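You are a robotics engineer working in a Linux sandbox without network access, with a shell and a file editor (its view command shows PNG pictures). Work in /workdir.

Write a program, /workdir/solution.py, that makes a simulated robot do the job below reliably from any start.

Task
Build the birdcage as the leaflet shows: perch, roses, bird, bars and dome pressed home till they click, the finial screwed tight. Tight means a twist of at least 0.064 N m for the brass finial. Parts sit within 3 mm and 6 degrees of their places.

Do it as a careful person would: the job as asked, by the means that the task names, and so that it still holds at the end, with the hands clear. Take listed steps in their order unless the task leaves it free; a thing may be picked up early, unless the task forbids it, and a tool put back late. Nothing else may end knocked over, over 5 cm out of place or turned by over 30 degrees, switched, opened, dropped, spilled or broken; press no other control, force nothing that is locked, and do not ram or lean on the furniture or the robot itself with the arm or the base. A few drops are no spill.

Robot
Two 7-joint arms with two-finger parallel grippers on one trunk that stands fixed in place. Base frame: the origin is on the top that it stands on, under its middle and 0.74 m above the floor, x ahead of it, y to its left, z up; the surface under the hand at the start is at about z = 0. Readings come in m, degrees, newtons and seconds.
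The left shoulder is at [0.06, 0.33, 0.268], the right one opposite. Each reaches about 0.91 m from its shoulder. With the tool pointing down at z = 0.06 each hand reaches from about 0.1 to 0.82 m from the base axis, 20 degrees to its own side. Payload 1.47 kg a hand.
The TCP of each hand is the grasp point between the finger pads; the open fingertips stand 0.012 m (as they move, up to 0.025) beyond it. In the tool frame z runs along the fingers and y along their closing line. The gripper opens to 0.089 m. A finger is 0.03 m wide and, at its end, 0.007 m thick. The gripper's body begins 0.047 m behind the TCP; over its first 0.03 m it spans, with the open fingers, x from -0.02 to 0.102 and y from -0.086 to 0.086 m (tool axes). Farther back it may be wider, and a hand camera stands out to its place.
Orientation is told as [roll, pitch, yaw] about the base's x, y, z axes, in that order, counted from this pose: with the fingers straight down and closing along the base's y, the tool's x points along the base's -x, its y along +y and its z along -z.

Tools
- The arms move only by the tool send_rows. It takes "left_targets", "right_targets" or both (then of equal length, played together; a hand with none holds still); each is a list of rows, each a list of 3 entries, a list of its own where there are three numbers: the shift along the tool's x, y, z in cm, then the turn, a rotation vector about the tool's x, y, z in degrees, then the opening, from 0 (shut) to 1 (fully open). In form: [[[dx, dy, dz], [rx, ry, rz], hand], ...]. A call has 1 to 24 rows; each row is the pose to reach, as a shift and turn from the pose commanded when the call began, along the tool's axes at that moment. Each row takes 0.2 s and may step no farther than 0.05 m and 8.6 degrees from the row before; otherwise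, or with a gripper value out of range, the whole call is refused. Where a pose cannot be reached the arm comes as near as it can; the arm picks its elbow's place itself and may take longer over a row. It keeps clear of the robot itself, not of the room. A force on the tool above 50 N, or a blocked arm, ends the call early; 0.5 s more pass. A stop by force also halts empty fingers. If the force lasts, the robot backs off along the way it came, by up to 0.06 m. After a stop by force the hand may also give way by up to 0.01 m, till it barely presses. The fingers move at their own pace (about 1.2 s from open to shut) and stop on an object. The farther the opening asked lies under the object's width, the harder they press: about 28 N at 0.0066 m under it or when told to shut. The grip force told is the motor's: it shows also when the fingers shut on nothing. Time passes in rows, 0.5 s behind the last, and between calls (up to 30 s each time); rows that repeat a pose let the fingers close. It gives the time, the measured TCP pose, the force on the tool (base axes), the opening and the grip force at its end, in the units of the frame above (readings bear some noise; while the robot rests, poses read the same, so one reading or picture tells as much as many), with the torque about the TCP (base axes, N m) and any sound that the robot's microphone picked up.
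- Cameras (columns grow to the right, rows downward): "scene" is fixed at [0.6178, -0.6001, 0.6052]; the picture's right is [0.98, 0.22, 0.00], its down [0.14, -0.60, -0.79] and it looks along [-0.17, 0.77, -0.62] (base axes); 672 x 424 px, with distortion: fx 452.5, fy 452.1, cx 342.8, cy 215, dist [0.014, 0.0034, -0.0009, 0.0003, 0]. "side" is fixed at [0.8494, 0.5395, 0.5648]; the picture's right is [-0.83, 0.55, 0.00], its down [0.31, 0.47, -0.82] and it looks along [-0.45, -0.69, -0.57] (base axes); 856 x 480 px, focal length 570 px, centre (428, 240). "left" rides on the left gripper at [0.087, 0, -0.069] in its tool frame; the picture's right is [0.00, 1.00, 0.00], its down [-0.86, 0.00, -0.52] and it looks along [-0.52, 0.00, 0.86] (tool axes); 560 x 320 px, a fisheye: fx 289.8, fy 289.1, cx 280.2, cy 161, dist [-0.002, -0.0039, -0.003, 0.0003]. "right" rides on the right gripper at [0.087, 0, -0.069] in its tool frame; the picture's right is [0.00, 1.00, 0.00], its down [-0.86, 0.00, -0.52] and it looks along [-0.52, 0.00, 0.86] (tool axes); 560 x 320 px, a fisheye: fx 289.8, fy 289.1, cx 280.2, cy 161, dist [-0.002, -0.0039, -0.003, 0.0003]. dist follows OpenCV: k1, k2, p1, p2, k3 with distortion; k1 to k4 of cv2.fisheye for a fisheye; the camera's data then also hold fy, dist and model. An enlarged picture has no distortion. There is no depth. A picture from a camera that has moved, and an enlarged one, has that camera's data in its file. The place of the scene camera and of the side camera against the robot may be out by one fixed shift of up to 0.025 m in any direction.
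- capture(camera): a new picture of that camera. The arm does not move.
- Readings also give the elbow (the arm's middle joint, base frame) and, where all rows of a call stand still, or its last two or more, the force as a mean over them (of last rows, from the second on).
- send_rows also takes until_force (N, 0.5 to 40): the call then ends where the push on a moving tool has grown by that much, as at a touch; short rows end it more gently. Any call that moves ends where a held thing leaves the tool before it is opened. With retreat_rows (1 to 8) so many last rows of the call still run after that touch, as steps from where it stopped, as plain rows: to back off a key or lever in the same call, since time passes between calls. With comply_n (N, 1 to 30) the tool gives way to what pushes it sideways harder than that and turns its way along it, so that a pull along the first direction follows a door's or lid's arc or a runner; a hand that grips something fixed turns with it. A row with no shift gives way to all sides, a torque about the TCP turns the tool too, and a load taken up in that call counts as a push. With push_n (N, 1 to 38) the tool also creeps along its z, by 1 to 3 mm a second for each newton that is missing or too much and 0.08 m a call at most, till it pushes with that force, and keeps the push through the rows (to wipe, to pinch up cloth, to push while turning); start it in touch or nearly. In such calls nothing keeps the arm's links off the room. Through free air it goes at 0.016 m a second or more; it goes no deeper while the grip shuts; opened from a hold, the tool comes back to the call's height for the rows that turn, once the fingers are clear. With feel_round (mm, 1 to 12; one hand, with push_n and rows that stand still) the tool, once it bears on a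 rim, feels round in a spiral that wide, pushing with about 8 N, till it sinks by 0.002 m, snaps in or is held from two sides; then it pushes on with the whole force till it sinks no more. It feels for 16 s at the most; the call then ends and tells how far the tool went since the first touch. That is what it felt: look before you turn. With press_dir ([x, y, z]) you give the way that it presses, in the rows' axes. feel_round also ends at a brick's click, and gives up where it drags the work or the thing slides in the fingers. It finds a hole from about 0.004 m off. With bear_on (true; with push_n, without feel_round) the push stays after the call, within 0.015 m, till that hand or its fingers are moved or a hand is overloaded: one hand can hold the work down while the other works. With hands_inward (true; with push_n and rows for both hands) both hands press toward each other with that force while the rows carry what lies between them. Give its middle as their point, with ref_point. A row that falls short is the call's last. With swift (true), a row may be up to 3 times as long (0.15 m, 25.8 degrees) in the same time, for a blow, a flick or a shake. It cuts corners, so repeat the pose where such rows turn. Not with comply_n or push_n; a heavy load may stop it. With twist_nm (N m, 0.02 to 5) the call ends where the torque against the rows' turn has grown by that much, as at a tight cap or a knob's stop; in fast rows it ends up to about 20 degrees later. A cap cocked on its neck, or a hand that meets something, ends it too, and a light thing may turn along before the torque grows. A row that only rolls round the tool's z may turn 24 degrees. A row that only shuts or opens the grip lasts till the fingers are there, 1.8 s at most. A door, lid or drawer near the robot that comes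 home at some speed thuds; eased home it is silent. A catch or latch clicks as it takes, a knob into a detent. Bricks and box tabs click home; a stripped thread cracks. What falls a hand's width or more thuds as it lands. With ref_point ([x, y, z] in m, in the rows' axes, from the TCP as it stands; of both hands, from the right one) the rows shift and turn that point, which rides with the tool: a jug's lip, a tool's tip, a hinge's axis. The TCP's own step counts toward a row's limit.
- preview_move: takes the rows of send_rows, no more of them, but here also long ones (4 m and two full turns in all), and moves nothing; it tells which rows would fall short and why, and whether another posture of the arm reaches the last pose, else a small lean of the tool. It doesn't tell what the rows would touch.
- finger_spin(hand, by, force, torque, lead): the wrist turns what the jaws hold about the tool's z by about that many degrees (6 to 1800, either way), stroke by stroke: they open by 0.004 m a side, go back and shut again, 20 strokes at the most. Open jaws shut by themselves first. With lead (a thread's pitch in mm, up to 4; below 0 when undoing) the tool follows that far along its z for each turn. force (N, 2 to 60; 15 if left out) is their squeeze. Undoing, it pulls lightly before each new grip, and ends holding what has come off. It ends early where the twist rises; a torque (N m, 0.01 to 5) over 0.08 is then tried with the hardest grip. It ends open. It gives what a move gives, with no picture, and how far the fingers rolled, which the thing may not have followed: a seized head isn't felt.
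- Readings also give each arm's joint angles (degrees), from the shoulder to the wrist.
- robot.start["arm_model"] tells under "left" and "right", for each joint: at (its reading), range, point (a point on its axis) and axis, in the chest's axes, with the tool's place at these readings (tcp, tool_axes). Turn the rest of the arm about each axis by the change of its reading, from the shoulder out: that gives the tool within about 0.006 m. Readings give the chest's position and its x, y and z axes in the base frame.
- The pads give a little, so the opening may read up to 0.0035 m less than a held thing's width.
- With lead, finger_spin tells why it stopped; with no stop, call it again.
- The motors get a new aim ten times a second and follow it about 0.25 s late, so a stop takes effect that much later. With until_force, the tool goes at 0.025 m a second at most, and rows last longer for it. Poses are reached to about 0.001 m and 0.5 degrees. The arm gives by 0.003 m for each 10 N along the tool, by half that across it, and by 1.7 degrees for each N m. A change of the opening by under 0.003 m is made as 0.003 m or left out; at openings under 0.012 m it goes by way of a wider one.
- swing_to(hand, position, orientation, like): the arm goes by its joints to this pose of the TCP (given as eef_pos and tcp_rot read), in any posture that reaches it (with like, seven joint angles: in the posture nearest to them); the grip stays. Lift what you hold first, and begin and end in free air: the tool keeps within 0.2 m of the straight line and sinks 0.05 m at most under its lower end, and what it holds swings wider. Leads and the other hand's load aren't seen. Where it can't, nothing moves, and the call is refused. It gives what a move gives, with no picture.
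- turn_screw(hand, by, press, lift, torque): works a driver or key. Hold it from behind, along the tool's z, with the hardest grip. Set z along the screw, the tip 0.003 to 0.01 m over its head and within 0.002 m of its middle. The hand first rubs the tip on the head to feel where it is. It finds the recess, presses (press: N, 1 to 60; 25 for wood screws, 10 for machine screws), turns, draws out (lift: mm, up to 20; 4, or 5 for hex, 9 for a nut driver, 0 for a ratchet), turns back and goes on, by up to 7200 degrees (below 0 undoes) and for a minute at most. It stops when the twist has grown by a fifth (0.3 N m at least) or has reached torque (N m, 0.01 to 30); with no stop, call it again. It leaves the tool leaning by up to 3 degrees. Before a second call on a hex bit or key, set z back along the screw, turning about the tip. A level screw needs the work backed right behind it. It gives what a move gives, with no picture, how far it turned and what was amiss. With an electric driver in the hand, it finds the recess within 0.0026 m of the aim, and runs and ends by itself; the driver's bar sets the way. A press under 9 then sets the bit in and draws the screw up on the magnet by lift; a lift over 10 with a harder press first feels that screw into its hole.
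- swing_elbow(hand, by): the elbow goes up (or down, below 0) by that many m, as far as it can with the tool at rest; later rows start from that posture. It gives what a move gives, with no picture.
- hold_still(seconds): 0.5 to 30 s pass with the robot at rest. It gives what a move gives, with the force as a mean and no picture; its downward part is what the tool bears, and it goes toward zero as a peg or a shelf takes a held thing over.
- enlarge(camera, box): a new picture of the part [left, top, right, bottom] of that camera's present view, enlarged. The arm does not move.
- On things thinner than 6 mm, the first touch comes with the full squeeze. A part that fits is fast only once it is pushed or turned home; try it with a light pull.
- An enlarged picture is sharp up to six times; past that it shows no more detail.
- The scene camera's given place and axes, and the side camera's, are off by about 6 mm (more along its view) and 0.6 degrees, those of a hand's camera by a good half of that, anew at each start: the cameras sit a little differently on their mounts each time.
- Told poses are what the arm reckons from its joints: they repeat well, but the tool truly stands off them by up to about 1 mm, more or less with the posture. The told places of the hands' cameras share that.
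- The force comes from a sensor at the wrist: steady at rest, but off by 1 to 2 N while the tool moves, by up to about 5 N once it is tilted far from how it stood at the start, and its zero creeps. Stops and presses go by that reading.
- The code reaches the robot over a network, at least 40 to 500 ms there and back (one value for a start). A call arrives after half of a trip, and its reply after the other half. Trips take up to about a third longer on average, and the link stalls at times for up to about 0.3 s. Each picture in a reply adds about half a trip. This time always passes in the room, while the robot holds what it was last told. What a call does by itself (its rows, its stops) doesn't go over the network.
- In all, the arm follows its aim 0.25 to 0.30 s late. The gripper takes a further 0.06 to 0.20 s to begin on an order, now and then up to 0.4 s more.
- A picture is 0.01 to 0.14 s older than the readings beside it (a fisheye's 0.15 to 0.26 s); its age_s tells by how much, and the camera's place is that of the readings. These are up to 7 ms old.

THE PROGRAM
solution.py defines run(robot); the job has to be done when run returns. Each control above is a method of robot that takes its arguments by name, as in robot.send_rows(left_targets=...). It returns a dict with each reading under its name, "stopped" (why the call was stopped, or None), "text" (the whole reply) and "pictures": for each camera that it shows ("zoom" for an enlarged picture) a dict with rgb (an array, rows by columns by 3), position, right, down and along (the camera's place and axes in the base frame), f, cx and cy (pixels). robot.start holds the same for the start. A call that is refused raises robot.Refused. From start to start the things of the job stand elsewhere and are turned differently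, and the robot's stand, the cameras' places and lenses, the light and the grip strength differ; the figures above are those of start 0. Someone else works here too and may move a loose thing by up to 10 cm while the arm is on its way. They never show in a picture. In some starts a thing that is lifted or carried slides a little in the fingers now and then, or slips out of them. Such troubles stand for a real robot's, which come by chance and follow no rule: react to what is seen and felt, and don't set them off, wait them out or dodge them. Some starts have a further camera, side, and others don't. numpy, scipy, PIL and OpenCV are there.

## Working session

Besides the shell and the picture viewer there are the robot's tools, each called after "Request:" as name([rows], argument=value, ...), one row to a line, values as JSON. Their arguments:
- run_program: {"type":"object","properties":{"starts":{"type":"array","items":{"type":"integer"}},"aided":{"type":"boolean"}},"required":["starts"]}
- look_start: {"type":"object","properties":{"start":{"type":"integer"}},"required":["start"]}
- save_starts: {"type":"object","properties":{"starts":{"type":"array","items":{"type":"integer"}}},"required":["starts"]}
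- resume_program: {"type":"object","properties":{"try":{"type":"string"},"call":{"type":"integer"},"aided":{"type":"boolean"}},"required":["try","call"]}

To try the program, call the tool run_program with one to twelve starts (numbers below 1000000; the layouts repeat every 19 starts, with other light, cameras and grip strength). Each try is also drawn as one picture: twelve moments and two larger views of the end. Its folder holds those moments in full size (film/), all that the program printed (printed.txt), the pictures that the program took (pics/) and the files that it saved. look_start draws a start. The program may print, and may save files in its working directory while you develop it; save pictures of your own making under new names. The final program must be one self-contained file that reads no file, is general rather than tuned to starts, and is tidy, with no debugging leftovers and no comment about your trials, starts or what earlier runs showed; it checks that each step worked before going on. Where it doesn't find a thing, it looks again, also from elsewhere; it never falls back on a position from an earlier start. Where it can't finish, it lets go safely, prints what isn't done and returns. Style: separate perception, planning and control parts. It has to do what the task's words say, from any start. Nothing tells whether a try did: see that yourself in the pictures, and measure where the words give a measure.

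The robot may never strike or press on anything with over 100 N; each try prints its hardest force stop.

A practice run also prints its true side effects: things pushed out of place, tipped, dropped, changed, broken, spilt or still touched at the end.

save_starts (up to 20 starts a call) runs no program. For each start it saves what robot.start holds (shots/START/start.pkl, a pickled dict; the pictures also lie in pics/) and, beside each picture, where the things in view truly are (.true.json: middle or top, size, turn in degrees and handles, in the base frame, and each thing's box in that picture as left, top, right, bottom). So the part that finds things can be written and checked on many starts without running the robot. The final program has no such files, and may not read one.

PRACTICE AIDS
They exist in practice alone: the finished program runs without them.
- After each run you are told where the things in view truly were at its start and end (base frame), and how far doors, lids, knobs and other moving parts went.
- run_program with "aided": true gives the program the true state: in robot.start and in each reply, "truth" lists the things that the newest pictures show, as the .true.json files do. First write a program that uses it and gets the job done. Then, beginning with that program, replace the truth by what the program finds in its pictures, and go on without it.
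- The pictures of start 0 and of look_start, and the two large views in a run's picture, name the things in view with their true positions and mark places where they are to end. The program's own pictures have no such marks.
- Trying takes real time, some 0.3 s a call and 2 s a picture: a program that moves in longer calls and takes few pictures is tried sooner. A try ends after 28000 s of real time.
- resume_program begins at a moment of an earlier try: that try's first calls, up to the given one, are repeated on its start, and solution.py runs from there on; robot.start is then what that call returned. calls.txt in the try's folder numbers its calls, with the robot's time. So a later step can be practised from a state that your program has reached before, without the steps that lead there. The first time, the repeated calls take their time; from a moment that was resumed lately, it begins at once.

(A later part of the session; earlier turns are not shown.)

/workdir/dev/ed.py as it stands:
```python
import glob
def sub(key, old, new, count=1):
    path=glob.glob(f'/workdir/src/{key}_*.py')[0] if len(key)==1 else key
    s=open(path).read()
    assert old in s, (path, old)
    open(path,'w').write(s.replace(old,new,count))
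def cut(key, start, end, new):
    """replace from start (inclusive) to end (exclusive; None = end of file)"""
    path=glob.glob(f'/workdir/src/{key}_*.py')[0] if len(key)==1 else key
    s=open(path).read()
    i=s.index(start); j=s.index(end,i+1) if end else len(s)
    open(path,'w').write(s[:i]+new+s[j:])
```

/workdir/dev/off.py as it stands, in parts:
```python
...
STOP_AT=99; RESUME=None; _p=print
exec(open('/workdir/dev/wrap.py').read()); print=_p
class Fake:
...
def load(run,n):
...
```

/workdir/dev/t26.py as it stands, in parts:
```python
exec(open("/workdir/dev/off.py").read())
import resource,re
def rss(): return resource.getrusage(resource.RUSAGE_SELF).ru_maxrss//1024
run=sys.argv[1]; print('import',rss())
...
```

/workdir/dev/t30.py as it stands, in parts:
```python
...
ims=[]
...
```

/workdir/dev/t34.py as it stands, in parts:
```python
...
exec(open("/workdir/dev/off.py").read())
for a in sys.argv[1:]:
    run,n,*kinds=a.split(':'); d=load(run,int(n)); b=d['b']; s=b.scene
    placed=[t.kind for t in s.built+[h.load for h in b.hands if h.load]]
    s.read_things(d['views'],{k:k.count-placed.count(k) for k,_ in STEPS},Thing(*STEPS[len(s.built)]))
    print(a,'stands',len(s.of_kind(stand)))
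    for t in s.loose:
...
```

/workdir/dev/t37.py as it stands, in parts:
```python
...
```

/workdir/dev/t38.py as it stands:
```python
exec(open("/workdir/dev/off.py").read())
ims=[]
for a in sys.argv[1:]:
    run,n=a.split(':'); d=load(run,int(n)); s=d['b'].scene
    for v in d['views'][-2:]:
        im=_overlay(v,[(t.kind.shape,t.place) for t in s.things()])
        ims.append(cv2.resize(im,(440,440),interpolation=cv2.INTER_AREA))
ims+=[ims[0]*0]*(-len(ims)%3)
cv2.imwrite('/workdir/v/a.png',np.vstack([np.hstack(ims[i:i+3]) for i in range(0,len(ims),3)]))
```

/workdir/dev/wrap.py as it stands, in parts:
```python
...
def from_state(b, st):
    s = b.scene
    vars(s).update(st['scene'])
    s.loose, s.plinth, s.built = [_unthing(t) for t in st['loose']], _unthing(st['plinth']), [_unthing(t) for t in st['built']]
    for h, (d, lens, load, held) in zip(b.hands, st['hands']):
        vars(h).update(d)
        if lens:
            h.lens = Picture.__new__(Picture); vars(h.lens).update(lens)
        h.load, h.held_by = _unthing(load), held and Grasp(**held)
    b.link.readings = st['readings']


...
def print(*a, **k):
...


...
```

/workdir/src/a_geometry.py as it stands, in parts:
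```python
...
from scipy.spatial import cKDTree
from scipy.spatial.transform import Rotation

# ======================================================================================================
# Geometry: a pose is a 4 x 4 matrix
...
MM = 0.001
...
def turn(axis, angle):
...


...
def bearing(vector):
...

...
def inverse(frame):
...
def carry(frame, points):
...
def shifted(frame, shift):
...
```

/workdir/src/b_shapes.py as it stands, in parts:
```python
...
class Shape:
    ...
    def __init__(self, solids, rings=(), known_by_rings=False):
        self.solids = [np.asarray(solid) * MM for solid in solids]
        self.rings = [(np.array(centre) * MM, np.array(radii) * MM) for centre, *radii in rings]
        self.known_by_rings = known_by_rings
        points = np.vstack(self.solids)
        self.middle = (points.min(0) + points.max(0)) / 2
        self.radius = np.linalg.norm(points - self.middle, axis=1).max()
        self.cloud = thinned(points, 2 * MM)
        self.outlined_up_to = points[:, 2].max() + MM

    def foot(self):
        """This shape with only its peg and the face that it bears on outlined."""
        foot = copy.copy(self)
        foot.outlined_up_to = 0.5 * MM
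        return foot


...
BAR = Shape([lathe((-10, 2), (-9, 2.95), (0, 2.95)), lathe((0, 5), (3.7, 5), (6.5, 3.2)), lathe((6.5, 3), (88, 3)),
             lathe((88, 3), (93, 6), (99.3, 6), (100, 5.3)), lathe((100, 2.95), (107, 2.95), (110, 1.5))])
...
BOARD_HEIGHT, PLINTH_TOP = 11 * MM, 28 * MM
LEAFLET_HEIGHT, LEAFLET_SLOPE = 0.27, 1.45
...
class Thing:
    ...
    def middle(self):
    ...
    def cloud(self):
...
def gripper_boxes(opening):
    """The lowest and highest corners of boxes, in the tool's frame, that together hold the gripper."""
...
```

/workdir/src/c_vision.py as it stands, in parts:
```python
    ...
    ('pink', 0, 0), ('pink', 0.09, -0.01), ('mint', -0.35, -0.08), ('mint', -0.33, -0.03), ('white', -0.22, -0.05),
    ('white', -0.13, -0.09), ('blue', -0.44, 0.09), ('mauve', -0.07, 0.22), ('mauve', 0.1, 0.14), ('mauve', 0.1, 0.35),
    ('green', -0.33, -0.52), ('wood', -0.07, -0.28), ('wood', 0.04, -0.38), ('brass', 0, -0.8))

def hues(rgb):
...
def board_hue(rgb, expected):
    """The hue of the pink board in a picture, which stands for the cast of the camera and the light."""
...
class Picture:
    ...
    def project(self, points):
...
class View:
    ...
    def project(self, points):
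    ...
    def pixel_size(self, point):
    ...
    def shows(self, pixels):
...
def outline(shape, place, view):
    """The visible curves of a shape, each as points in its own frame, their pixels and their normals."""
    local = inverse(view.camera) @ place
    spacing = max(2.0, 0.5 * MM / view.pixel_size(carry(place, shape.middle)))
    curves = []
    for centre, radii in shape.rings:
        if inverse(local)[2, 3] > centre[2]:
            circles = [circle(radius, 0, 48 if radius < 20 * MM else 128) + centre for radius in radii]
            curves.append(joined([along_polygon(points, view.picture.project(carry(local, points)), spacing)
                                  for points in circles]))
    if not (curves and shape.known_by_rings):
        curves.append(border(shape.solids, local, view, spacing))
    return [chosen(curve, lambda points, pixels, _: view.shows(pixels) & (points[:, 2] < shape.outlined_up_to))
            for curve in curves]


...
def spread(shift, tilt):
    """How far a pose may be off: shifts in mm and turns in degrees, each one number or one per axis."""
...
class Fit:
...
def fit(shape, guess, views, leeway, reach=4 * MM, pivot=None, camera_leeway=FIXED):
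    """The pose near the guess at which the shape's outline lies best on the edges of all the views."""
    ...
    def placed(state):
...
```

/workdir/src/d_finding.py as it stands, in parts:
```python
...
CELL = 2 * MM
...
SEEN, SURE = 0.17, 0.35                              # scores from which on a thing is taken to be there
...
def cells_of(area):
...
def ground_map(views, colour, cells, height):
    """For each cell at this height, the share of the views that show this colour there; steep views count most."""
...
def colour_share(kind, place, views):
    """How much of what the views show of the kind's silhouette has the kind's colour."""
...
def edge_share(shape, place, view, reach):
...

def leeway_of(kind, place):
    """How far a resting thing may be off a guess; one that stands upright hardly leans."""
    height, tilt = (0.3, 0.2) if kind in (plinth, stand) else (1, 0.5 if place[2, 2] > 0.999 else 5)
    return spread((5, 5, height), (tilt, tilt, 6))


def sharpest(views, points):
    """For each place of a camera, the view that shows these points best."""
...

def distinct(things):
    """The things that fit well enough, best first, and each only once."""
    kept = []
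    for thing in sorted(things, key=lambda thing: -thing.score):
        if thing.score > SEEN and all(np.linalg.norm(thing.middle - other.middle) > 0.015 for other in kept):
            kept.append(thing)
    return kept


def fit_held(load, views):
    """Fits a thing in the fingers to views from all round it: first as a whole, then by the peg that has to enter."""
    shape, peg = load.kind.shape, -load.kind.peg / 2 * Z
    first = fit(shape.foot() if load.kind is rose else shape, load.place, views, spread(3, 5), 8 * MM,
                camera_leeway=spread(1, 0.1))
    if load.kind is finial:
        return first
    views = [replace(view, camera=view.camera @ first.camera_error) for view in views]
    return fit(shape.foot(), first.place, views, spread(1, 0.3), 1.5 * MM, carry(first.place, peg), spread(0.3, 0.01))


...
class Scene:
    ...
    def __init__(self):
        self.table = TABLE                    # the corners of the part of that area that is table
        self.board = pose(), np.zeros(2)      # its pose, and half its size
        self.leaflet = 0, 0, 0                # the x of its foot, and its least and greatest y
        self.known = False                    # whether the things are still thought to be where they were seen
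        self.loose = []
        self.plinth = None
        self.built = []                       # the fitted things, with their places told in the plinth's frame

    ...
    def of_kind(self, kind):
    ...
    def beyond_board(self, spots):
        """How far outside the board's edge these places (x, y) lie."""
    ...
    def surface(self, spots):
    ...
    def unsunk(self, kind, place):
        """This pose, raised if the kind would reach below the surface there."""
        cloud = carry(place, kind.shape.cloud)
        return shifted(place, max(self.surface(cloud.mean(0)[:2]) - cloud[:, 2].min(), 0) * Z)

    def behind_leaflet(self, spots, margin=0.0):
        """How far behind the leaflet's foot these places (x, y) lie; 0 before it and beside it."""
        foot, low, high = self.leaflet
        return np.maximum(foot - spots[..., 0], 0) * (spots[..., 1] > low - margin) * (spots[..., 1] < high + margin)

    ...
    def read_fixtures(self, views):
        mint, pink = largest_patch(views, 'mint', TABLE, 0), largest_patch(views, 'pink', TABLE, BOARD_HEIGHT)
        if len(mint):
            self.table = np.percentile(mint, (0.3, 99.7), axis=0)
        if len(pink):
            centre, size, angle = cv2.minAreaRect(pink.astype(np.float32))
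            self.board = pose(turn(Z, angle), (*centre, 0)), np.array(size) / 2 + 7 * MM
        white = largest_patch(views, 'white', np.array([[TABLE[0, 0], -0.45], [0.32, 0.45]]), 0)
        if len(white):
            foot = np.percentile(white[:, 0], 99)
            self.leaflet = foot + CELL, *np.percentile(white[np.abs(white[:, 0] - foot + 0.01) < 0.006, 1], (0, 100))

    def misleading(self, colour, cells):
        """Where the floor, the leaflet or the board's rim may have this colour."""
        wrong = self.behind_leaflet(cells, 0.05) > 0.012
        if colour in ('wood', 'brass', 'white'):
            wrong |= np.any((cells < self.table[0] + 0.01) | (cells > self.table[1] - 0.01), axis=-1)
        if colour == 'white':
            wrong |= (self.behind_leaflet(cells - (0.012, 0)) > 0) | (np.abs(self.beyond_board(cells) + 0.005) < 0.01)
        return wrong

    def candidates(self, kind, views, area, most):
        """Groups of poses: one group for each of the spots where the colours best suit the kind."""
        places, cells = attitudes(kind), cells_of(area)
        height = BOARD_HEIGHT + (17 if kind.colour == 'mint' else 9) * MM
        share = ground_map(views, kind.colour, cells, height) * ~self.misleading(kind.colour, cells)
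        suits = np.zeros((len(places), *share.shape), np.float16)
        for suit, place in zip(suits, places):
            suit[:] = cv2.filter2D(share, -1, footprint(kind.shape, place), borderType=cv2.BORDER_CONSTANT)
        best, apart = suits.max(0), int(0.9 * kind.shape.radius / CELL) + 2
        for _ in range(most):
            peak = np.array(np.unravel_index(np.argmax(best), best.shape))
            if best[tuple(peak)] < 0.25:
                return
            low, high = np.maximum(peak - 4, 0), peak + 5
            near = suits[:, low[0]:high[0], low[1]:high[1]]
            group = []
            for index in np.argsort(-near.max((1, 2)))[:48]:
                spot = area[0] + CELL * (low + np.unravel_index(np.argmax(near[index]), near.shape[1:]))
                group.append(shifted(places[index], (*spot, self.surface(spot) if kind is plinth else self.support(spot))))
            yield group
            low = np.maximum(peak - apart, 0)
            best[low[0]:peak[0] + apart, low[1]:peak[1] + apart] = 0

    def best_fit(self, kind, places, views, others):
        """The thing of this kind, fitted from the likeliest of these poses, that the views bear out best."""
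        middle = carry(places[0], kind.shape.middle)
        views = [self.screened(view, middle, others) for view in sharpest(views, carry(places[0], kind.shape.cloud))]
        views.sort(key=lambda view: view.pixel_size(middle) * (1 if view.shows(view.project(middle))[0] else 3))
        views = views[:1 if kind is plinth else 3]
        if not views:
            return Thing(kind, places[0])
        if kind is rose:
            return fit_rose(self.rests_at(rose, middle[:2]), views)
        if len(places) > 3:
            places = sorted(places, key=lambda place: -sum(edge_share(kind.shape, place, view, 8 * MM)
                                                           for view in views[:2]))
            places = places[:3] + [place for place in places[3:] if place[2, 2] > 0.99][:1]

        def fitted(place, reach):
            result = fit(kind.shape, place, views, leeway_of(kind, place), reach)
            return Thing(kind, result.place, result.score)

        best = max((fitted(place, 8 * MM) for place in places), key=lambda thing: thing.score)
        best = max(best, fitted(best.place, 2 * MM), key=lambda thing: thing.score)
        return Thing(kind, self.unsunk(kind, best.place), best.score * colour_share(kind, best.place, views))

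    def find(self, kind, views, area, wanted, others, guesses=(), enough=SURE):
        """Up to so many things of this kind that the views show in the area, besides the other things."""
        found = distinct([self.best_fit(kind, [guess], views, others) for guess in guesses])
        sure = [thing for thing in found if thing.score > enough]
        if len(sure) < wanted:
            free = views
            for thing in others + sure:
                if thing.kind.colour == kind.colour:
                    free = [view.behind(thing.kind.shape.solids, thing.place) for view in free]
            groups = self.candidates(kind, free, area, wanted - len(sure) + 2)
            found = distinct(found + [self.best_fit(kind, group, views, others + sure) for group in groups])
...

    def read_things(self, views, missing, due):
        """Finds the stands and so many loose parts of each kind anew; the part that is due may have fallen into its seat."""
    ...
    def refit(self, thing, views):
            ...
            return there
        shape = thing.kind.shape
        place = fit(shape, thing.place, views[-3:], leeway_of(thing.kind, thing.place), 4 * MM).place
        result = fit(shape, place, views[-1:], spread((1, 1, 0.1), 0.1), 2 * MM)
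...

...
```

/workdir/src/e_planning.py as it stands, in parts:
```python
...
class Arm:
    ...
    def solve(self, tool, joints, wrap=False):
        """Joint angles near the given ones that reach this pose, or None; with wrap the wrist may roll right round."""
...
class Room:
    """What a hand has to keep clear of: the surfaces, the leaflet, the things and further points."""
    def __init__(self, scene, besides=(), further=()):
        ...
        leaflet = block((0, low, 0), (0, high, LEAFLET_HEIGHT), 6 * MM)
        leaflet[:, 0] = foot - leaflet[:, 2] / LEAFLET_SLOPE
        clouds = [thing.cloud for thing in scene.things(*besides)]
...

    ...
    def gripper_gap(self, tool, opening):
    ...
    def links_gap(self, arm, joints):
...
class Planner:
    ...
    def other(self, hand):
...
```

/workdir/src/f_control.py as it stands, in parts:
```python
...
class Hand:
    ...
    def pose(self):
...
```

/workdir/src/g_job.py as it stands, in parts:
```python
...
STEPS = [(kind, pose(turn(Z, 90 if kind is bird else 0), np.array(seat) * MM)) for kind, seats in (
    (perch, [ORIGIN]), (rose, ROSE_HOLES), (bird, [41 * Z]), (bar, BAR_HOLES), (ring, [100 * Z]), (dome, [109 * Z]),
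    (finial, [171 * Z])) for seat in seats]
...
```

View /workdir/v/a.png

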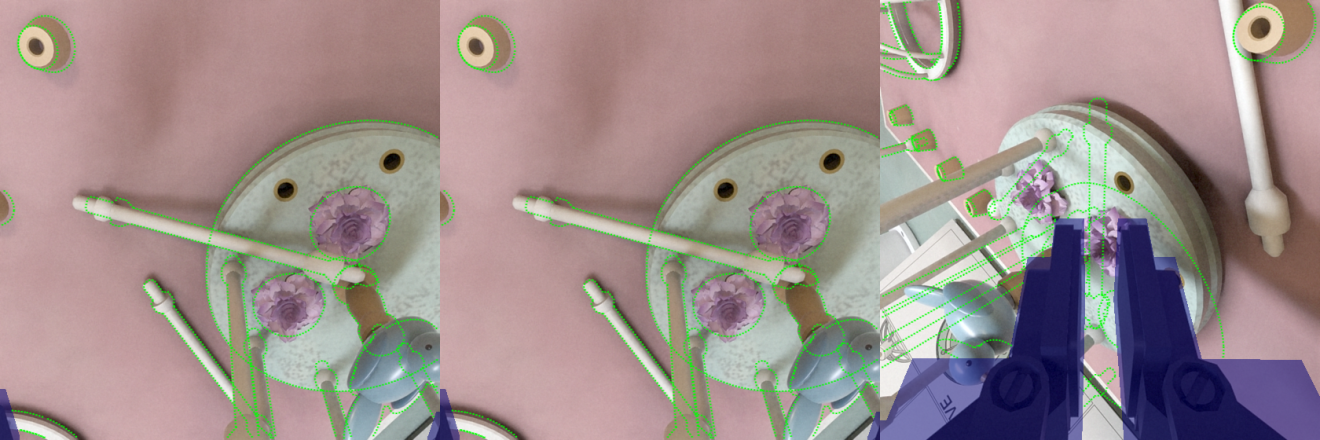

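```bash
cd /workdir; cat > dev/t39.py <<'E'
exec(open("/workdir/dev/off.py").read())
d=load('030_start59',58); b=d['b']; h=b.hands[1]; s=b.scene
room=Room(s); print(h.pose, h.opening)
for lift in np.arange(0,0.14,0.005):
    t=shifted(h.pose,lift*Z)
    loc=carry(inverse(t),room.cloud); best=(1,)
    for i,(low,high) in enumerate(gripper_boxes(h.opening)):
        o=np.linalg.norm(np.maximum(np.maximum(low-loc,loc-high),0),axis=1); k=o.argmin()
        best=min(best,(o[k],i,tuple((loc[k]/MM).round()),tuple((room.cloud[k]/MM).round())))
    print(round(lift,3),round(best[0]/MM,1),best[1],np.array(best[2]),np.array(best[3]), round(room.links_gap(h.arm,h.arm.solve(t,h.joints))/MM))
E
python3 dev/t39.py; python3 dev/t38.py 030_start77:88 030_start77:90 030_start77:93
```

```text
[[ 0.9739  0.1905 -0.1234  0.4616]
 [ 0.2213 -0.6755  0.7034 -0.0325]
 [ 0.0506 -0.7123 -0.7     0.0807]
 [ 0.      0.      0.      1.    ]] 0.011
0.0 29.6 0 [-30.  26.  47.] [431. -24.  28.] 26
0.005 34.1 0 [-31.  29.  50.] [431. -24.  28.] 26
0.01 34.4 4 [-25. -37.  47.] [424.  20.  82.] 27
0.015 34.4 4 [-25. -36.  48.] [424.  20.  86.] 28
0.02 34.4 4 [-25. -35.  49.] [424.  20.  90.] 29
0.025 34.4 4 [-25. -34.  49.] [424.  20.  94.] 30
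0.03 34.4 4 [-25. -37.  47.] [424.  20. 102.] 31
0.035 34.4 4 [-25. -36.  48.] [424.  20. 106.] 32
0.04 32.9 4 [-23. -40.  40.] [426.  18. 120.] 32
0.045 31.9 4 [-24. -37.  44.] [426.  18. 120.] 33
0.05 31.3 4 [-24. -35.  44.] [426.  17. 124.] 34
0.055 31.2 4 [-24. -34.  45.] [426.  17. 127.] 35
0.06 31.4 4 [-25. -31.  49.] [426.  17. 127.] 36
0.065 32.4 4 [-25. -27.  52.] [426.  17. 127.] 37
0.07 34.1 4 [-25. -24.  56.] [426.  17. 127.] 37
0.075 35.9 4 [-25. -28.  56.] [425.  20. 135.] 38
0.08 37.7 4 [-25. -24.  59.] [425.  20. 135.] 39
0.085 40.0 4 [-25. -24.  62.] [425.  22. 138.] 40
0.09 42.4 4 [-25. -20.  66.] [425.  22. 138.] 40
0.095 45.3 4 [-25. -17.  69.] [425.  22. 138.] 41
0.1 48.6 4 [-26. -13.  73.] [425.  22. 138.] 42
0.105 52.1 4 [-26. -10.  76.] [425.  22. 138.] 43
0.11 55.6 4 [-26.  -6.  80.] [425.  22. 138.] 43
0.115 59.1 4 [-26.  -2.  83.] [425.  22. 138.] 44
0.12 62.7 0 [-27.   1.  87.] [425.  22. 138.] 45
0.125 66.0 0 [-27.   5.  90.] [425.  22. 138.] 45
0.13 69.5 0 [-27.   8.  94.] [425.  22. 138.] 46
0.135 73.0 0 [-27.  12.  97.] [425.  22. 138.] 46
0.14 76.6 0 [-28.  15. 101.] [425.  22. 138.] 46
```

View /workdir/v/a.png

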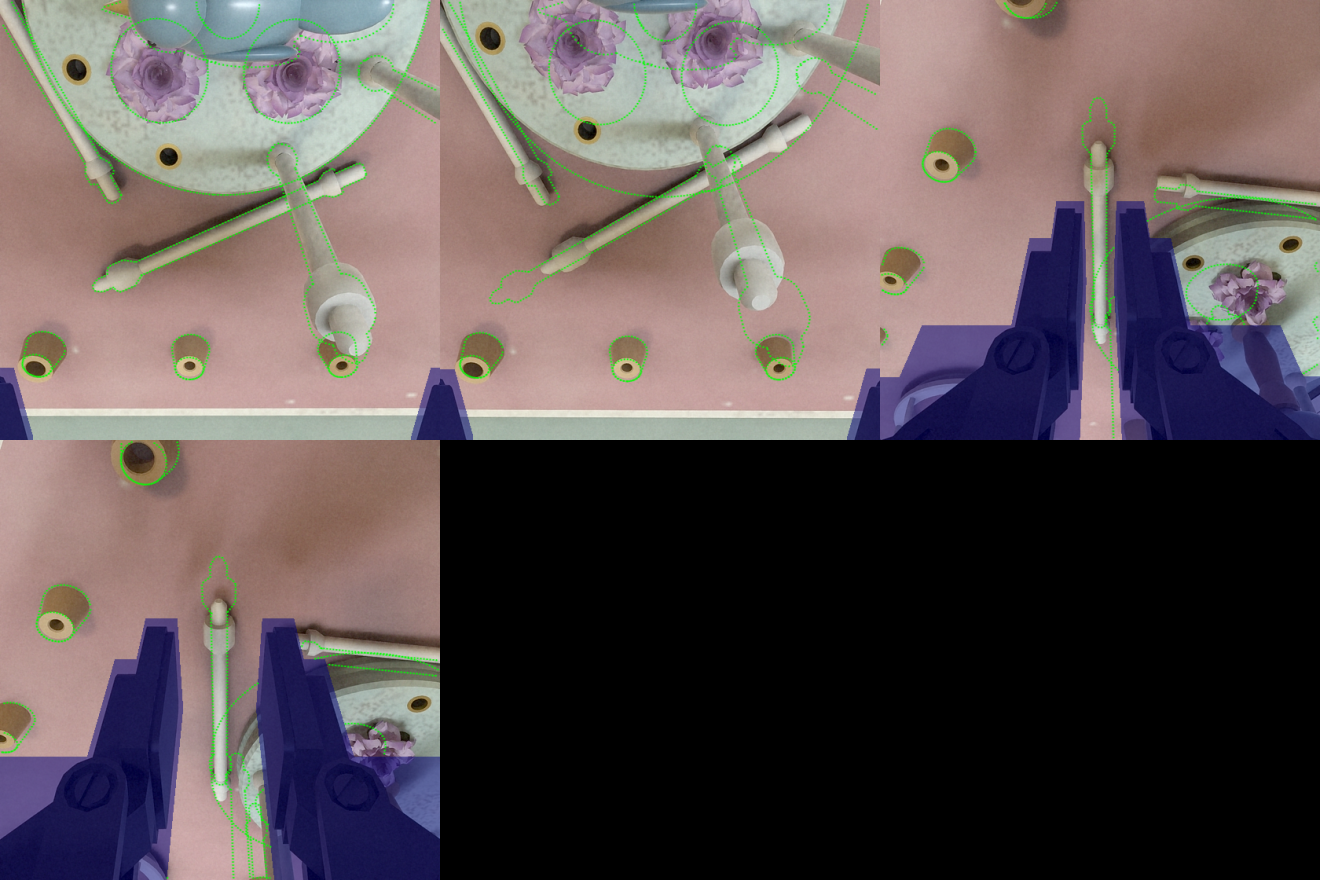

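```bash
cd /workdir; cat > dev/t39.py <<'E'
exec(open("/workdir/dev/off.py").read())
d=load('030_start59',57); b=d['b']; h=b.hands[1]; s=b.scene
room=Room(s)
print([round(room.gripper_gap(h.pose,round(o,3))/MM,1) for o in np.linspace(0.088,0.011,8)])
ims=[]
for run,n in (('030_start82',84),('030_start66',95),('030_start66',3),('030_start77',3)):
    d=load(run,n); s=d['b'].scene; area=np.array([[0.18,-0.25],[0.33,0.25]]); cells=cells_of(area)
    g=ground_map(d['views'],'white',cells,0.006+s.surface(cells).ravel())
    im=cv2.cvtColor(np.uint8(255*g),cv2.COLOR_GRAY2BGR); im=cv2.resize(im,None,fx=5,fy=3,interpolation=cv2.INTER_NEAREST)
    bb=cv2.resize(s.beyond_board(cells).astype(np.float32),im.shape[1::-1]); im[np.abs(bb)<0.0004]=(0,0,255)
    bl=cv2.resize(cells[...,0].astype(np.float32),im.shape[1::-1]); im[np.abs(bl-s.leaflet[0])<0.0004]=(0,255,0)
    ims.append(im); print(s.leaflet,s.board[0][:2,3],s.board[1],bearing(s.board[0][:3,0]))
cv2.imwrite('/workdir/v/a.png',np.vstack(ims))
E
python3 dev/t39.py; grep -h -A8 -i 'leaflet' shots/*/pics/000_scene.true.json | tr -d ' \n' | cut -c1-600; python3 - <<'E'
import json,glob
for i in range(19):
    for f in glob.glob(f'/workdir/shots/{i}/pics/*scene*.true.json'):
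        j=json.load(open(f)); j=j if isinstance(j,list) else j['things']
        print(i,[(t['name'],t.get('centre',t.get('top')),t.get('size'),t.get('turn_deg',t.get('turn'))) for t in j if any(w in t['name'] for w in ('leaf','board','mat','tray'))])
E
```

```text
[30.0, np.float64(25.7), np.float64(20.0), np.float64(14.5), np.float64(9.0), np.float64(3.5), np.float64(0.0), np.float64(0.0)]
(np.float64(0.25200000000000006), np.float64(-0.2219999999999998), np.float64(0.19200000000000056)) [0.429 0.   ] [0.329 0.14 ] 90.0
(np.float64(0.25000000000000006), np.float64(-0.2079999999999998), np.float64(0.028000000000000413)) [0.43 0.  ] [0.329 0.139] 90.0
(np.float64(0.26000000000000006), np.float64(-0.2099999999999998), np.float64(0.20600000000000057)) [0.43 0.  ] [0.329 0.139] 90.0
(np.float64(0.26200000000000007), np.float64(-0.25199999999999984), np.float64(0.16400000000000053)) [0.4296 0.    ] [0.3295 0.1405] 89.79088592529297
{"time_s":0.0,"things":[{"name":"greencagering","centre":[0.475,-0.205,0.024],"size":[0.122,0.122,0.009],"yaw":90.0,"tilt":0,"foot_top_z":[0.019,0.028],"box":[326,159,378,195]},{"name":"turnedperch","centre":[0.314,-0.105,0.019],"size":[0.018,0.018,0.051],"yaw":82.0,"tilt":94,"foot_top_z":[0.006,0.033],"box":[418,194,441,202]},{"name":"chinabluebird","centre":[0.532,-0.05,0.022],"size":[0.055,0.022,0.04],"yaw":122.0,"tilt":104,"foot_top_z":[0.005,0.039],"box":[326,218,344,236]},{"name":"mauvepaperrose","centre":[0.565,0.195,0.022],"size":[0.032,0.032,0.022],"yaw":89.0,"tilt":0,"foot_top_z":[0.
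0 []
1 []
2 []
3 []
4 []
5 []
6 []
7 []
8 []
9 []
10 []
11 []
12 []
13 []
14 [('birdcage leaflet', [0.166, 0.039, 0.133], [0.42, 0.193, 0.265], None)]
15 [('birdcage leaflet', [0.175, -0.01, 0.133], [0.42, 0.193, 0.265], None)]
16 [('pink project board', [0.43, 0.1, 0.014], [0.66, 0.28, 0.027], None)]
17 [('birdcage leaflet', [0.178, -0.027, 0.133], [0.42, 0.193, 0.265], None)]
18 []
```

View /workdir/v/a.png

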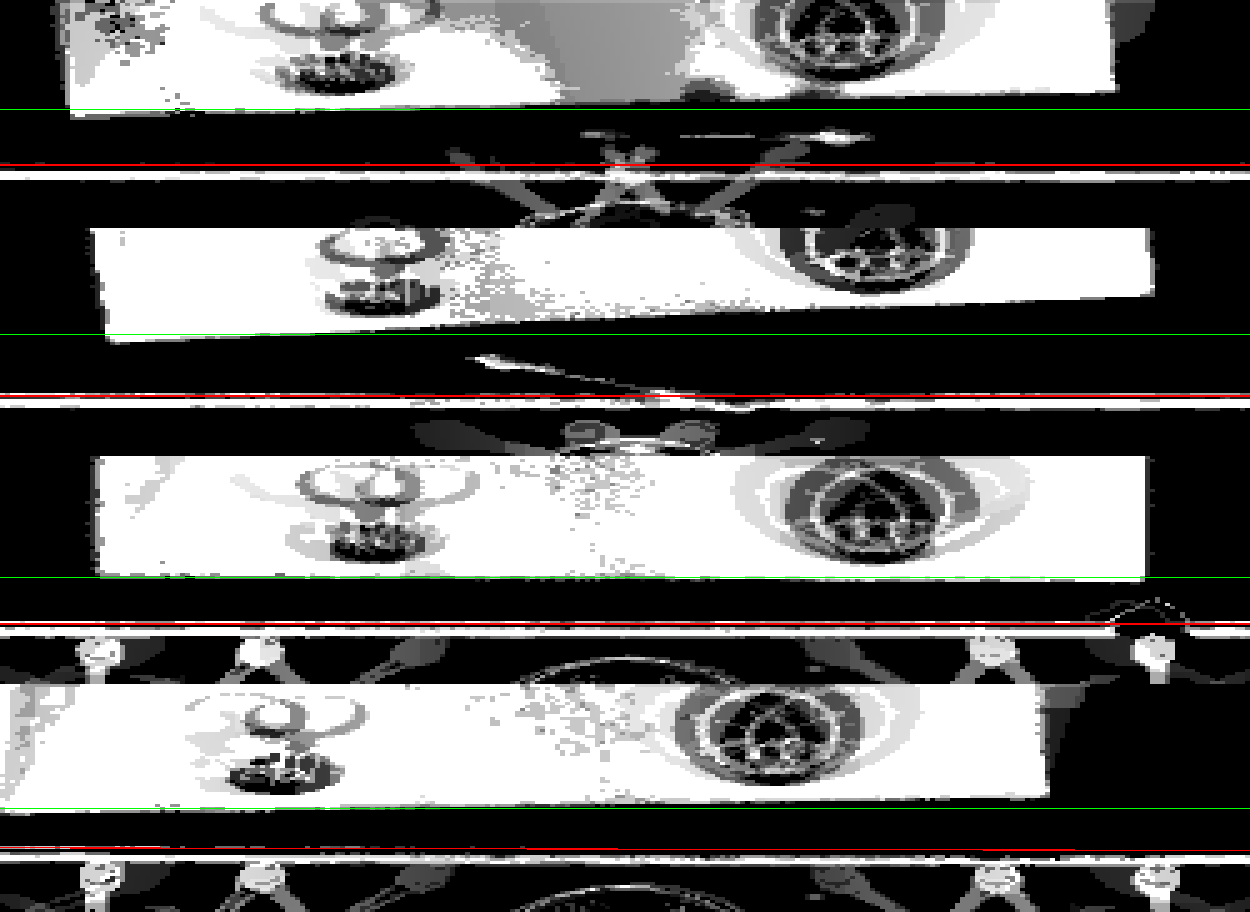

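```bash
cd /workdir; python3 dev/t37.py 030_start82:84:0.269,0.04,0.006:0.09 030_start66:95:0.281,-0.008,0.006:0.09 030_start65:88:0.3,0.0,0.01:0.15 030_start57:74:0.4,0.0,0.01:0.2; grep -A30 'survey \[088\]' runs/030_start65/log.txt | grep bar;  grep -A30 'survey \[074\]' runs/030_start57/log.txt | grep bar
```

```text
        bar 0.00 [429.   20.2  78. ] [-0. -0.  1.]
        bar 0.00 [400.9  48.3  78. ] [-0. -0.  1.]
        bar 0.00 [361.1  48.4  78. ] [-0. -0.  1.]
        bar 0.00 [332.9  20.3  78. ] [-0. -0.  1.]
        bar 0.00 [332.9 -19.5  78. ] [-0. -0.  1.]
        bar 0.00 [361.  -47.7  78. ] [-0. -0.  1.]
        bar 0.68 [464.7  23.4  27.1] [ 0.29  0.96 -0.01]
        bar 0.25 [562.9 -58.2  25.2] [-0.97  0.17  0.19]
        bar 0.00 [427.6  20.5  78. ] [-0. -0.  1.]
        bar 0.00 [399.3  48.5  78. ] [-0. -0.  1.]
        bar 0.00 [359.5  48.2  78. ] [-0. -0.  1.]
        bar 0.00 [331.5  19.8  78. ] [-0. -0.  1.]
        bar 0.00 [331.8 -20.   78. ] [-0. -0.  1.]
        bar 0.88 [448.2 154.3  17.8] [-1. -0. -0.]
        bar 0.82 [479.3  18.2  18. ] [0.21 0.98 0.04]
        bar 0.19 [398.9 154.8  17.2] [-1.    0.    0.02]
```

View /workdir/v/a.png

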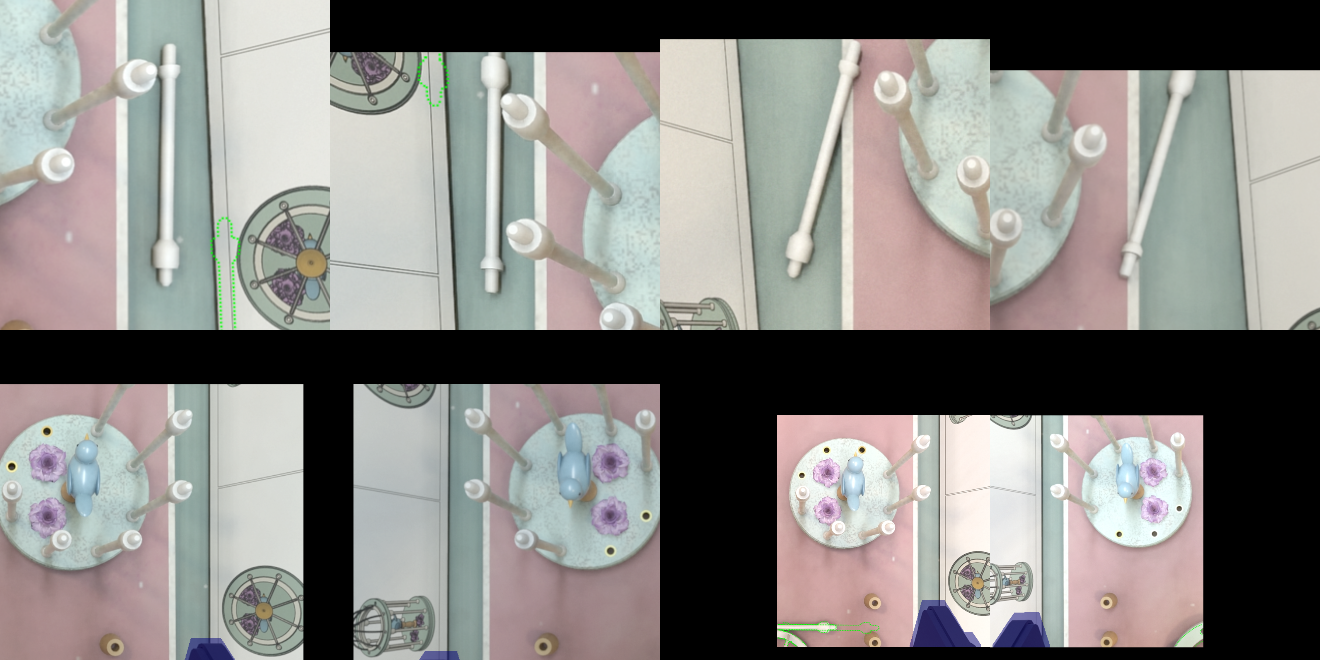

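```bash
cd /workdir; cat > dev/t39.py <<'E'
exec(open("/workdir/dev/off.py").read())
for run,n,pts in (('030_start82',84,[(0.269,0.04,0.006),(0.269,0.02,0.006)]),('030_start66',95,[(0.281,-0.008,0.006),(0.2765,-0.03,0.006)])):
    d=load(run,n); s=d['b'].scene
    P=dict(bar=pts[0],bar2=pts[1],table=(0.275,0.12,0),table2=(0.6,0.0,0),plinth=(0.345,0.0,0.028),board=(0.47,0.05,0.011),ring=(0.475+0.052,-0.205,0.028),leaflet=(0.235,0.0,0.01))
    for k,p in P.items():
        out=[]
        for v in sharpest(d['views'],np.array([p])):
            px=v.project(np.array(p))
            if v.shows(px)[0] and v.pixel_size(np.array(p))<0.6*MM:
                c=board_hue(v.picture.rgb,v.picture.cast); h=hues(v.picture.rgb)-v.picture.cast
                x,y=px[0].round().astype(int); r=6 if 'bar' in k else 2
                L=v.picture.smooth[y-r:y+r+1,x-r:x+r+1,0]; m=L>=np.percentile(L,50)
                out.append(f'{h[y-r:y+r+1,x-r:x+r+1][m].mean(0).round(2)} L{L[m].mean():.0f}')
        print(run,k,*out)
E
python3 dev/t39.py
```

```text
030_start82 bar [-0.28 -0.01] L91 [-0.28 -0.02] L93
030_start82 bar2 [-0.29 -0.01] L89 [-0.29 -0.01] L90
030_start82 table [-0.37 -0.05] L66 [-0.39 -0.06] L63
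030_start82 table2 [-0.38 -0.08] L61 [-0.38 -0.08] L61
030_start82 plinth [-0.35 -0.04] L85 [-0.35 -0.04] L84
030_start82 board [-0.03  0.01] L60 [-0.01  0.  ] L54
030_start82 ring [-0.35 -0.05] L81
030_start82 leaflet [-0.29 -0.02] L77 [-0.26 -0.05] L86
030_start66 bar [-0.29 -0.01] L87 [-0.28 -0.01] L93
030_start66 bar2 [-0.28 -0.03] L79 [-0.27 -0.04] L79
030_start66 table [-0.37 -0.06] L63 [-0.39 -0.06] L56
030_start66 table2
030_start66 plinth [-0.36 -0.03] L82 [-0.37 -0.04] L76
030_start66 board [-0.02  0.  ] L60 [-0.02  0.  ] L54
030_start66 ring [-0.35 -0.05] L80
030_start66 leaflet [-0.27 -0.04] L77 [-0.28 -0.04] L70
```

```bash
cd /workdir; cp -r src src_030; PYTHONPATH=dev python3 - <<'E'
from ed import *
# outlines of parts of a shape
sub('b','''        self.outlined_up_to = points[:, 2].max() + MM

    def foot(self):
        """This shape with only its peg and the face that it bears on outlined."""
        foot = copy.copy(self)
        foot.outlined_up_to = 0.5 * MM
        return foot
''','''        self.outlined = lambda points: True

    def partly(self, outlined):
        """This shape, outlined only at the points that pass a test."""
        part = copy.copy(self)
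        part.outlined = outlined
        return part
''')
sub('c','view.shows(pixels) & (points[:, 2] < shape.outlined_up_to))\n            for curve in curves]','view.shows(pixels) & shape.outlined(points)) for curve in curves]')
sub('d','''    shape, peg = load.kind.shape, -load.kind.peg / 2 * Z
    first = fit(shape.foot() if load.kind is rose else shape, load.place, views, spread(3, 5), 8 * MM,
                camera_leeway=spread(1, 0.1))''','''    shape, peg = load.kind.shape, -load.kind.peg / 2 * Z
    foot = shape.partly(lambda points: points[:, 2] < 0.5 * MM)
    first = fit(foot if load.kind is rose else shape, load.place, views, spread(3, 5), 8 * MM, camera_leeway=spread(1, 0.1))''')
sub('d','return fit(shape.foot(), first.place','return fit(foot, first.place')
sub('c',"('white', -0.13, -0.09), ('blue'","('white', -0.13, -0.09), ('white', -0.275, -0.02), ('blue'")
sub('c',"('mauve', 0.1, 0.14), ('mauve', 0.1, 0.35),\n    ('green'","('mauve', 0.1, 0.14),\n    ('mauve', 0.1, 0.35), ('green'")
sub('d','''def leeway_of(kind, place):''','''def telling(kind):
    """The shape by which a kind is known. A bar's shaft is like any stripe, so only an eighth of it counts."""
    return kind.shape if kind is not bar else BAR.partly(
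        lambda points: (np.hypot(*points.T[:2]) > 3.15 * MM) | (np.abs(points[:, 2] - 49 * MM) > 58 * MM)
        | (np.arange(len(points)) % 8 == 0))


def slidings(place):
    """The poses of a bar on the same line as this one, either way round."""
    return [place @ pose(turn(X, flip), BAR.middle + shift * MM * Z) @ pose(position=-BAR.middle)
            for flip in (0, 180) for shift in range(-42, 43, 6)]


def leeway_of(kind, place):''')
cut('d','def distinct(things):','def fit_held','''def distinct(things):
    """The things that fit well enough, best first, and without those that share their room with a better one."""
    def same(thing, other):
        apart = np.linalg.norm(thing.middle - other.middle)
        return apart < 0.015 or (apart < 2 * thing.kind.shape.radius
                                 and np.mean(cKDTree(other.cloud).query(thing.cloud)[0] < 2 * MM) > 0.3)

    kept = []
    for thing in sorted(things, key=lambda thing: -thing.score):
        if thing.score > SEEN and not any(same(thing, other) for other in kept):
            kept.append(thing)
    return kept


''')
sub('d',"self.leaflet = 0, 0, 0                # the x of its foot, and its least and greatest y","self.leaflet = (0, 0), 0, 0           # the line of its foot (x by y), and its least and greatest y")
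sub('d','''        return shifted(place, max(self.surface(cloud.mean(0)[:2]) - cloud[:, 2].min(), 0) * Z)''',
'''        return shifted(place, max(np.max(BOARD_HEIGHT * (self.beyond_board(cloud[:, :2]) < -6 * MM) - cloud[:, 2]), 0) * Z)''')
sub('d','''        return np.maximum(foot - spots[..., 0], 0) * (spots[..., 1] > low - margin) * (spots[..., 1] < high + margin)''',
'''        x, y = np.moveaxis(spots, -1, 0)
        return np.maximum(np.polyval(foot, y) - x, 0) * (y > low - margin) * (y < high + margin)''')
sub('d','''            foot = np.percentile(white[:, 0], 99)
            self.leaflet = foot + CELL, *np.percentile(white[np.abs(white[:, 0] - foot + 0.01) < 0.006, 1], (0, 100))''',
'''            x, y = np.array([(white[white[:, 1] == y, 0].max() + CELL / 2, y) for y in np.unique(white[:, 1])]).T
            foot = theilslopes(x, y, method='joint')[:2]
            self.leaflet = foot, *np.percentile(y[np.abs(np.polyval(foot, y) - x) < 0.01], (0, 100))''')
sub('a','from scipy.spatial.transform import Rotation\n','from scipy.spatial.transform import Rotation\nfrom scipy.stats import theilslopes\n')
sub('e','leaflet[:, 0] = foot - leaflet[:, 2] / LEAFLET_SLOPE','leaflet[:, 0] = np.polyval(foot, leaflet[:, 1]) - leaflet[:, 2] / LEAFLET_SLOPE')
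sub('d','''(self.behind_leaflet(cells - (0.012, 0)) > 0) | (np.abs(self.beyond_board(cells) + 0.005) < 0.01)''',
'''(self.behind_leaflet(cells - (0.005, 0)) > 0) | (np.abs(self.beyond_board(cells) + 0.005) < 0.0055)''')
sub('d','''        height = BOARD_HEIGHT + (17 if kind.colour == 'mint' else 9) * MM
''','''        height = self.surface(cells).ravel() + (17 if kind.colour == 'mint' else 6 if kind is bar else 9) * MM
''')
sub('d','''        middle = carry(places[0], kind.shape.middle)
        views = [self.screened''','''        middle, shape = carry(places[0], kind.shape.middle), telling(kind)
        views = [self.screened''')
cut('d','''        if len(places) > 3:''','''    def find(self''','''
        def likeliest(places, reach):
            return sorted(places, key=lambda place: -sum(edge_share(shape, place, view, reach) for view in views[:2]))

        def fitted(places, reach):
            result = max((fit(shape, place, views, leeway_of(kind, place), reach) for place in places), key=lambda fit: fit.score)
            return Thing(kind, result.place, result.score)

        places = likeliest(places, 8 * MM) if len(places) > 3 else places
        best = fitted(places[:3] + [place for place in places[3:] if place[2, 2] > 0.99][:1], 8 * MM)
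        if kind is bar and abs(best.place[2, 2]) < 0.9:
            best = fitted([best.place] + likeliest(slidings(best.place), 3 * MM)[:2], 4 * MM)
        best = max(best, fitted([best.place], 2 * MM), key=lambda thing: thing.score)
        printed = self.behind_leaflet(best.middle[:2]) > 5 * MM
        return Thing(kind, self.unsunk(kind, best.place), 0 if printed else best.score * colour_share(kind, best.place, views))

''')
sub('d','''        shape = thing.kind.shape
        place = fit(shape, thing.place, views[-3:], leeway_of(thing.kind, thing.place), 4 * MM).place''','''        shape = thing.kind.shape
        place = fit(telling(thing.kind), thing.place, views[-3:], leeway_of(thing.kind, thing.place), 5 * MM).place''')
sub('dev/wrap.py',"    vars(s).update(st['scene'])\n","    vars(s).update(st['scene']); s.leaflet = (np.atleast_1d(s.leaflet[0]), *s.leaflet[1:])\n")
sub('dev/t34.py',"    s.read_things","    s.read_fixtures(load(run,int(re.search(r'survey \\[(\\d+)\\]',open(f'/workdir/runs/{run}/log.txt').read()).group(1)))['views']); t0=time.time()\n    s.read_things")
sub('dev/t34.py',"for a in sys","import re\nfor a in sys")
sub('dev/t34.py',"len(s.of_kind(stand)))","len(s.of_kind(stand)),np.round(s.leaflet[0],3),np.round(s.leaflet[1:],3),round(time.time()-t0))")
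E
python3 dev/t34.py 030_start82:84:bar 030_start66:95:bar 030_start65:88:bar 030_start57:74:bar 030_start57:62:bar 030_start77:127:bar 030_start77:134:bar 030_start59:56:bar 030_start59:66:bar; python3 dev/t30.py 030_start77:90 030_start77:125 030_start77:130 030_start59:57
```

```text
030_start82:84:bar stands 12 [0.009 0.259] [-0.226  0.192] 5
    bar 0.63 [267.7  39.6   6.6] [0.03 1.   0.03]
030_start66:95:bar stands 12 [0.    0.259] [-0.212  0.206] 5
    bar 0.69 [545.1   8.6  16.3] [ 0.92  0.39 -0.03]
    bar 0.63 [280.2  -5.3  11.7] [-0.28 -0.96 -0.07]
030_start65:88:bar stands 12 [0.011 0.256] [-0.214  0.204] 6
    bar 0.52 [464.4  21.6  27. ] [ 0.29  0.95 -0.09]
    bar 0.29 [565.9 -57.7  16.7] [ 0.98 -0.18 -0.12]
030_start57:74:bar stands 12 [0.    0.261] [-0.21   0.208] 5
    bar 0.83 [448.3 154.2  17.5] [-1.  0. -0.]
    bar 0.80 [479.5  19.   17.6] [ 0.21  0.98 -0.  ]
    bar 0.29 [ 292.  -267.1   14. ] [-0.01  1.   -0.03]
030_start57:62:bar stands 12 [0.    0.261] [-0.21   0.208] 6
    bar 0.84 [ 446.4 -141.3   18.2] [0.97 0.24 0.03]
    bar 0.77 [479.2  18.6  17.2] [0.21 0.98 0.01]
    bar 0.36 [291.5 -48.7  12.4] [-0.  1.  0.]
030_start77:127:bar stands 12 [-0.027  0.257] [-0.25   0.166] 4
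    bar 0.64 [378.8 -64.2  16.9] [-0.97 -0.26  0.  ]
030_start77:134:bar stands 12 [-0.027  0.257] [-0.25   0.166] 3
    bar 0.43 [376.9 -68.4  27.1] [-0.97 -0.13 -0.21]
030_start59:56:bar stands 12 [-0.02   0.265] [-0.224  0.194] 4
    bar 0.78 [398.2  81.   16.8] [-0.88  0.48  0.01]
    bar 0.60 [345.1 215.8  75.9] [ 0. -0.  1.]
    bar 0.42 [437.5  13.5  25.3] [-0.94 -0.31 -0.17]
030_start59:66:bar stands 12 [-0.02   0.265] [-0.224  0.194] 4
    bar 0.80 [418.9 -97.7  18.6] [ 1.   -0.03  0.03]
    bar 0.76 [512.7 -12.4  16.6] [-0.79 -0.61  0.01]
    bar 0.63 [551.5 353.4  12.3] [-0.27  0.96 -0.08]
030_start77:90 bar [ 0.4611 -0.0226  0.0184] []
True
[ 0.4469 -0.0007  0.022 ] [ 0.54 -0.83 -0.1 ] 0.6219128568036152
030_start77:125 bar [ 0.4077 -0.0566  0.0178] [('rose', array([ 0.389, -0.027,  0.03 ]), 0.0)]
True
[ 0.3807 -0.0644  0.0202] [-0.95 -0.29  0.09] 0.7072411951759489
030_start77:130 bar [ 0.3592 -0.0671  0.0171] [('rose', array([ 0.386, -0.02 ,  0.03 ]), 0.0), ('stand', array([ 0.344, -0.124,  0.018]), np.float64(0.7))]
True
[ 0.3779 -0.064   0.0168] [-0.99 -0.16  0.02] 0.6674617707025234
030_start59:57 bar [0.4299 0.0092 0.0332] [('plinth', array([0.376, 0.002, 0.019]), np.float64(0.83)), ('perch', array([0.376, 0.002, 0.043]), 0.0), ('rose', array([ 0.397, -0.019,  0.03 ]), 0.0), ('rose', array([0.396, 0.023, 0.03 ]), 0.0), ('bar', array([0.424, 0.023, 0.078]), 0.0)]
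True
[0.4372 0.0109 0.0334] [-0.97 -0.24  0.01] 0.4656610505773242
```

```bash
cd /workdir; PYTHONPATH=dev python3 - <<'E'
from ed import *
sub('d','''        printed = self.behind_leaflet(best.middle[:2]) > 5 * MM
        return Thing(kind, self.unsunk(kind, best.place), 0 if printed else best.score * colour_share(kind, best.place, views))
''','''        coloured = colour_share(kind, best.place, views) * (1 - self.misleading(kind.colour, best.cloud[:, :2]).mean())
        return Thing(kind, self.unsunk(kind, best.place), best.score * coloured)
''')
sub('dev/t37.py',"s=d['b'].scene\n","s=d['b'].scene\n    if os.environ.get('RE'): exec(open('/workdir/dev/re.py').read())\n")
open('dev/re.py','w').write('''import re
b=d['b']; placed=[t.kind for t in s.built+[h.load for h in b.hands if h.load]]
s.read_fixtures(load(run,int(re.search(r'survey \\[(\\d+)\\]',open(f'/workdir/runs/{run}/log.txt').read()).group(1)))['views'])
s.read_things(d['views'],{k:k.count-placed.count(k) for k,_ in STEPS},Thing(*STEPS[len(s.built)]))
print(a,[(t.kind.name,round(float(t.score),2),(t.middle/MM).round().tolist()) for t in s.loose if t.kind is not stand])
''')
E
mv dev/re.py dev/redo.py; sed -i 's#dev/re.py#dev/redo.py#' dev/t37.py; RE=1 python3 dev/t37.py 030_start65:88:0.565,-0.058,0.012:0.08 030_start77:134:0.377,-0.068,0.02:0.08 030_start59:56:0.437,0.013,0.025:0.08 030_start65:88:0.464,0.021,0.025:0.08
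```

```text
030_start65:88:0.565,-0.058,0.012:0.08 [('ring', 0.62, [474.0, -205.0, 25.0]), ('dome', 0.75, [511.0, 194.0, 50.0]), ('finial', 0.7, [445.0, 346.0, 14.0]), ('bar', 0.52, [464.0, 22.0, 27.0]), ('bar', 0.21, [566.0, -58.0, 17.0])]
030_start77:134:0.377,-0.068,0.02:0.08 [('ring', 0.58, [474.0, -206.0, 24.0]), ('dome', 0.72, [445.0, 162.0, 50.0]), ('finial', 0.58, [446.0, 342.0, 14.0]), ('bar', 0.43, [377.0, -68.0, 27.0])]
030_start59:56:0.437,0.013,0.025:0.08 [('ring', 0.63, [474.0, -204.0, 24.0]), ('dome', 0.81, [461.0, 204.0, 51.0]), ('finial', 0.71, [465.0, 351.0, 14.0]), ('bar', 0.78, [398.0, 81.0, 17.0]), ('bar', 0.6, [345.0, 216.0, 76.0]), ('bar', 0.42, [438.0, 13.0, 25.0])]
030_start65:88:0.464,0.021,0.025:0.08 [('ring', 0.62, [474.0, -205.0, 25.0]), ('dome', 0.75, [511.0, 194.0, 50.0]), ('finial', 0.7, [445.0, 346.0, 14.0]), ('bar', 0.52, [464.0, 22.0, 27.0]), ('bar', 0.21, [566.0, -58.0, 17.0])]
```

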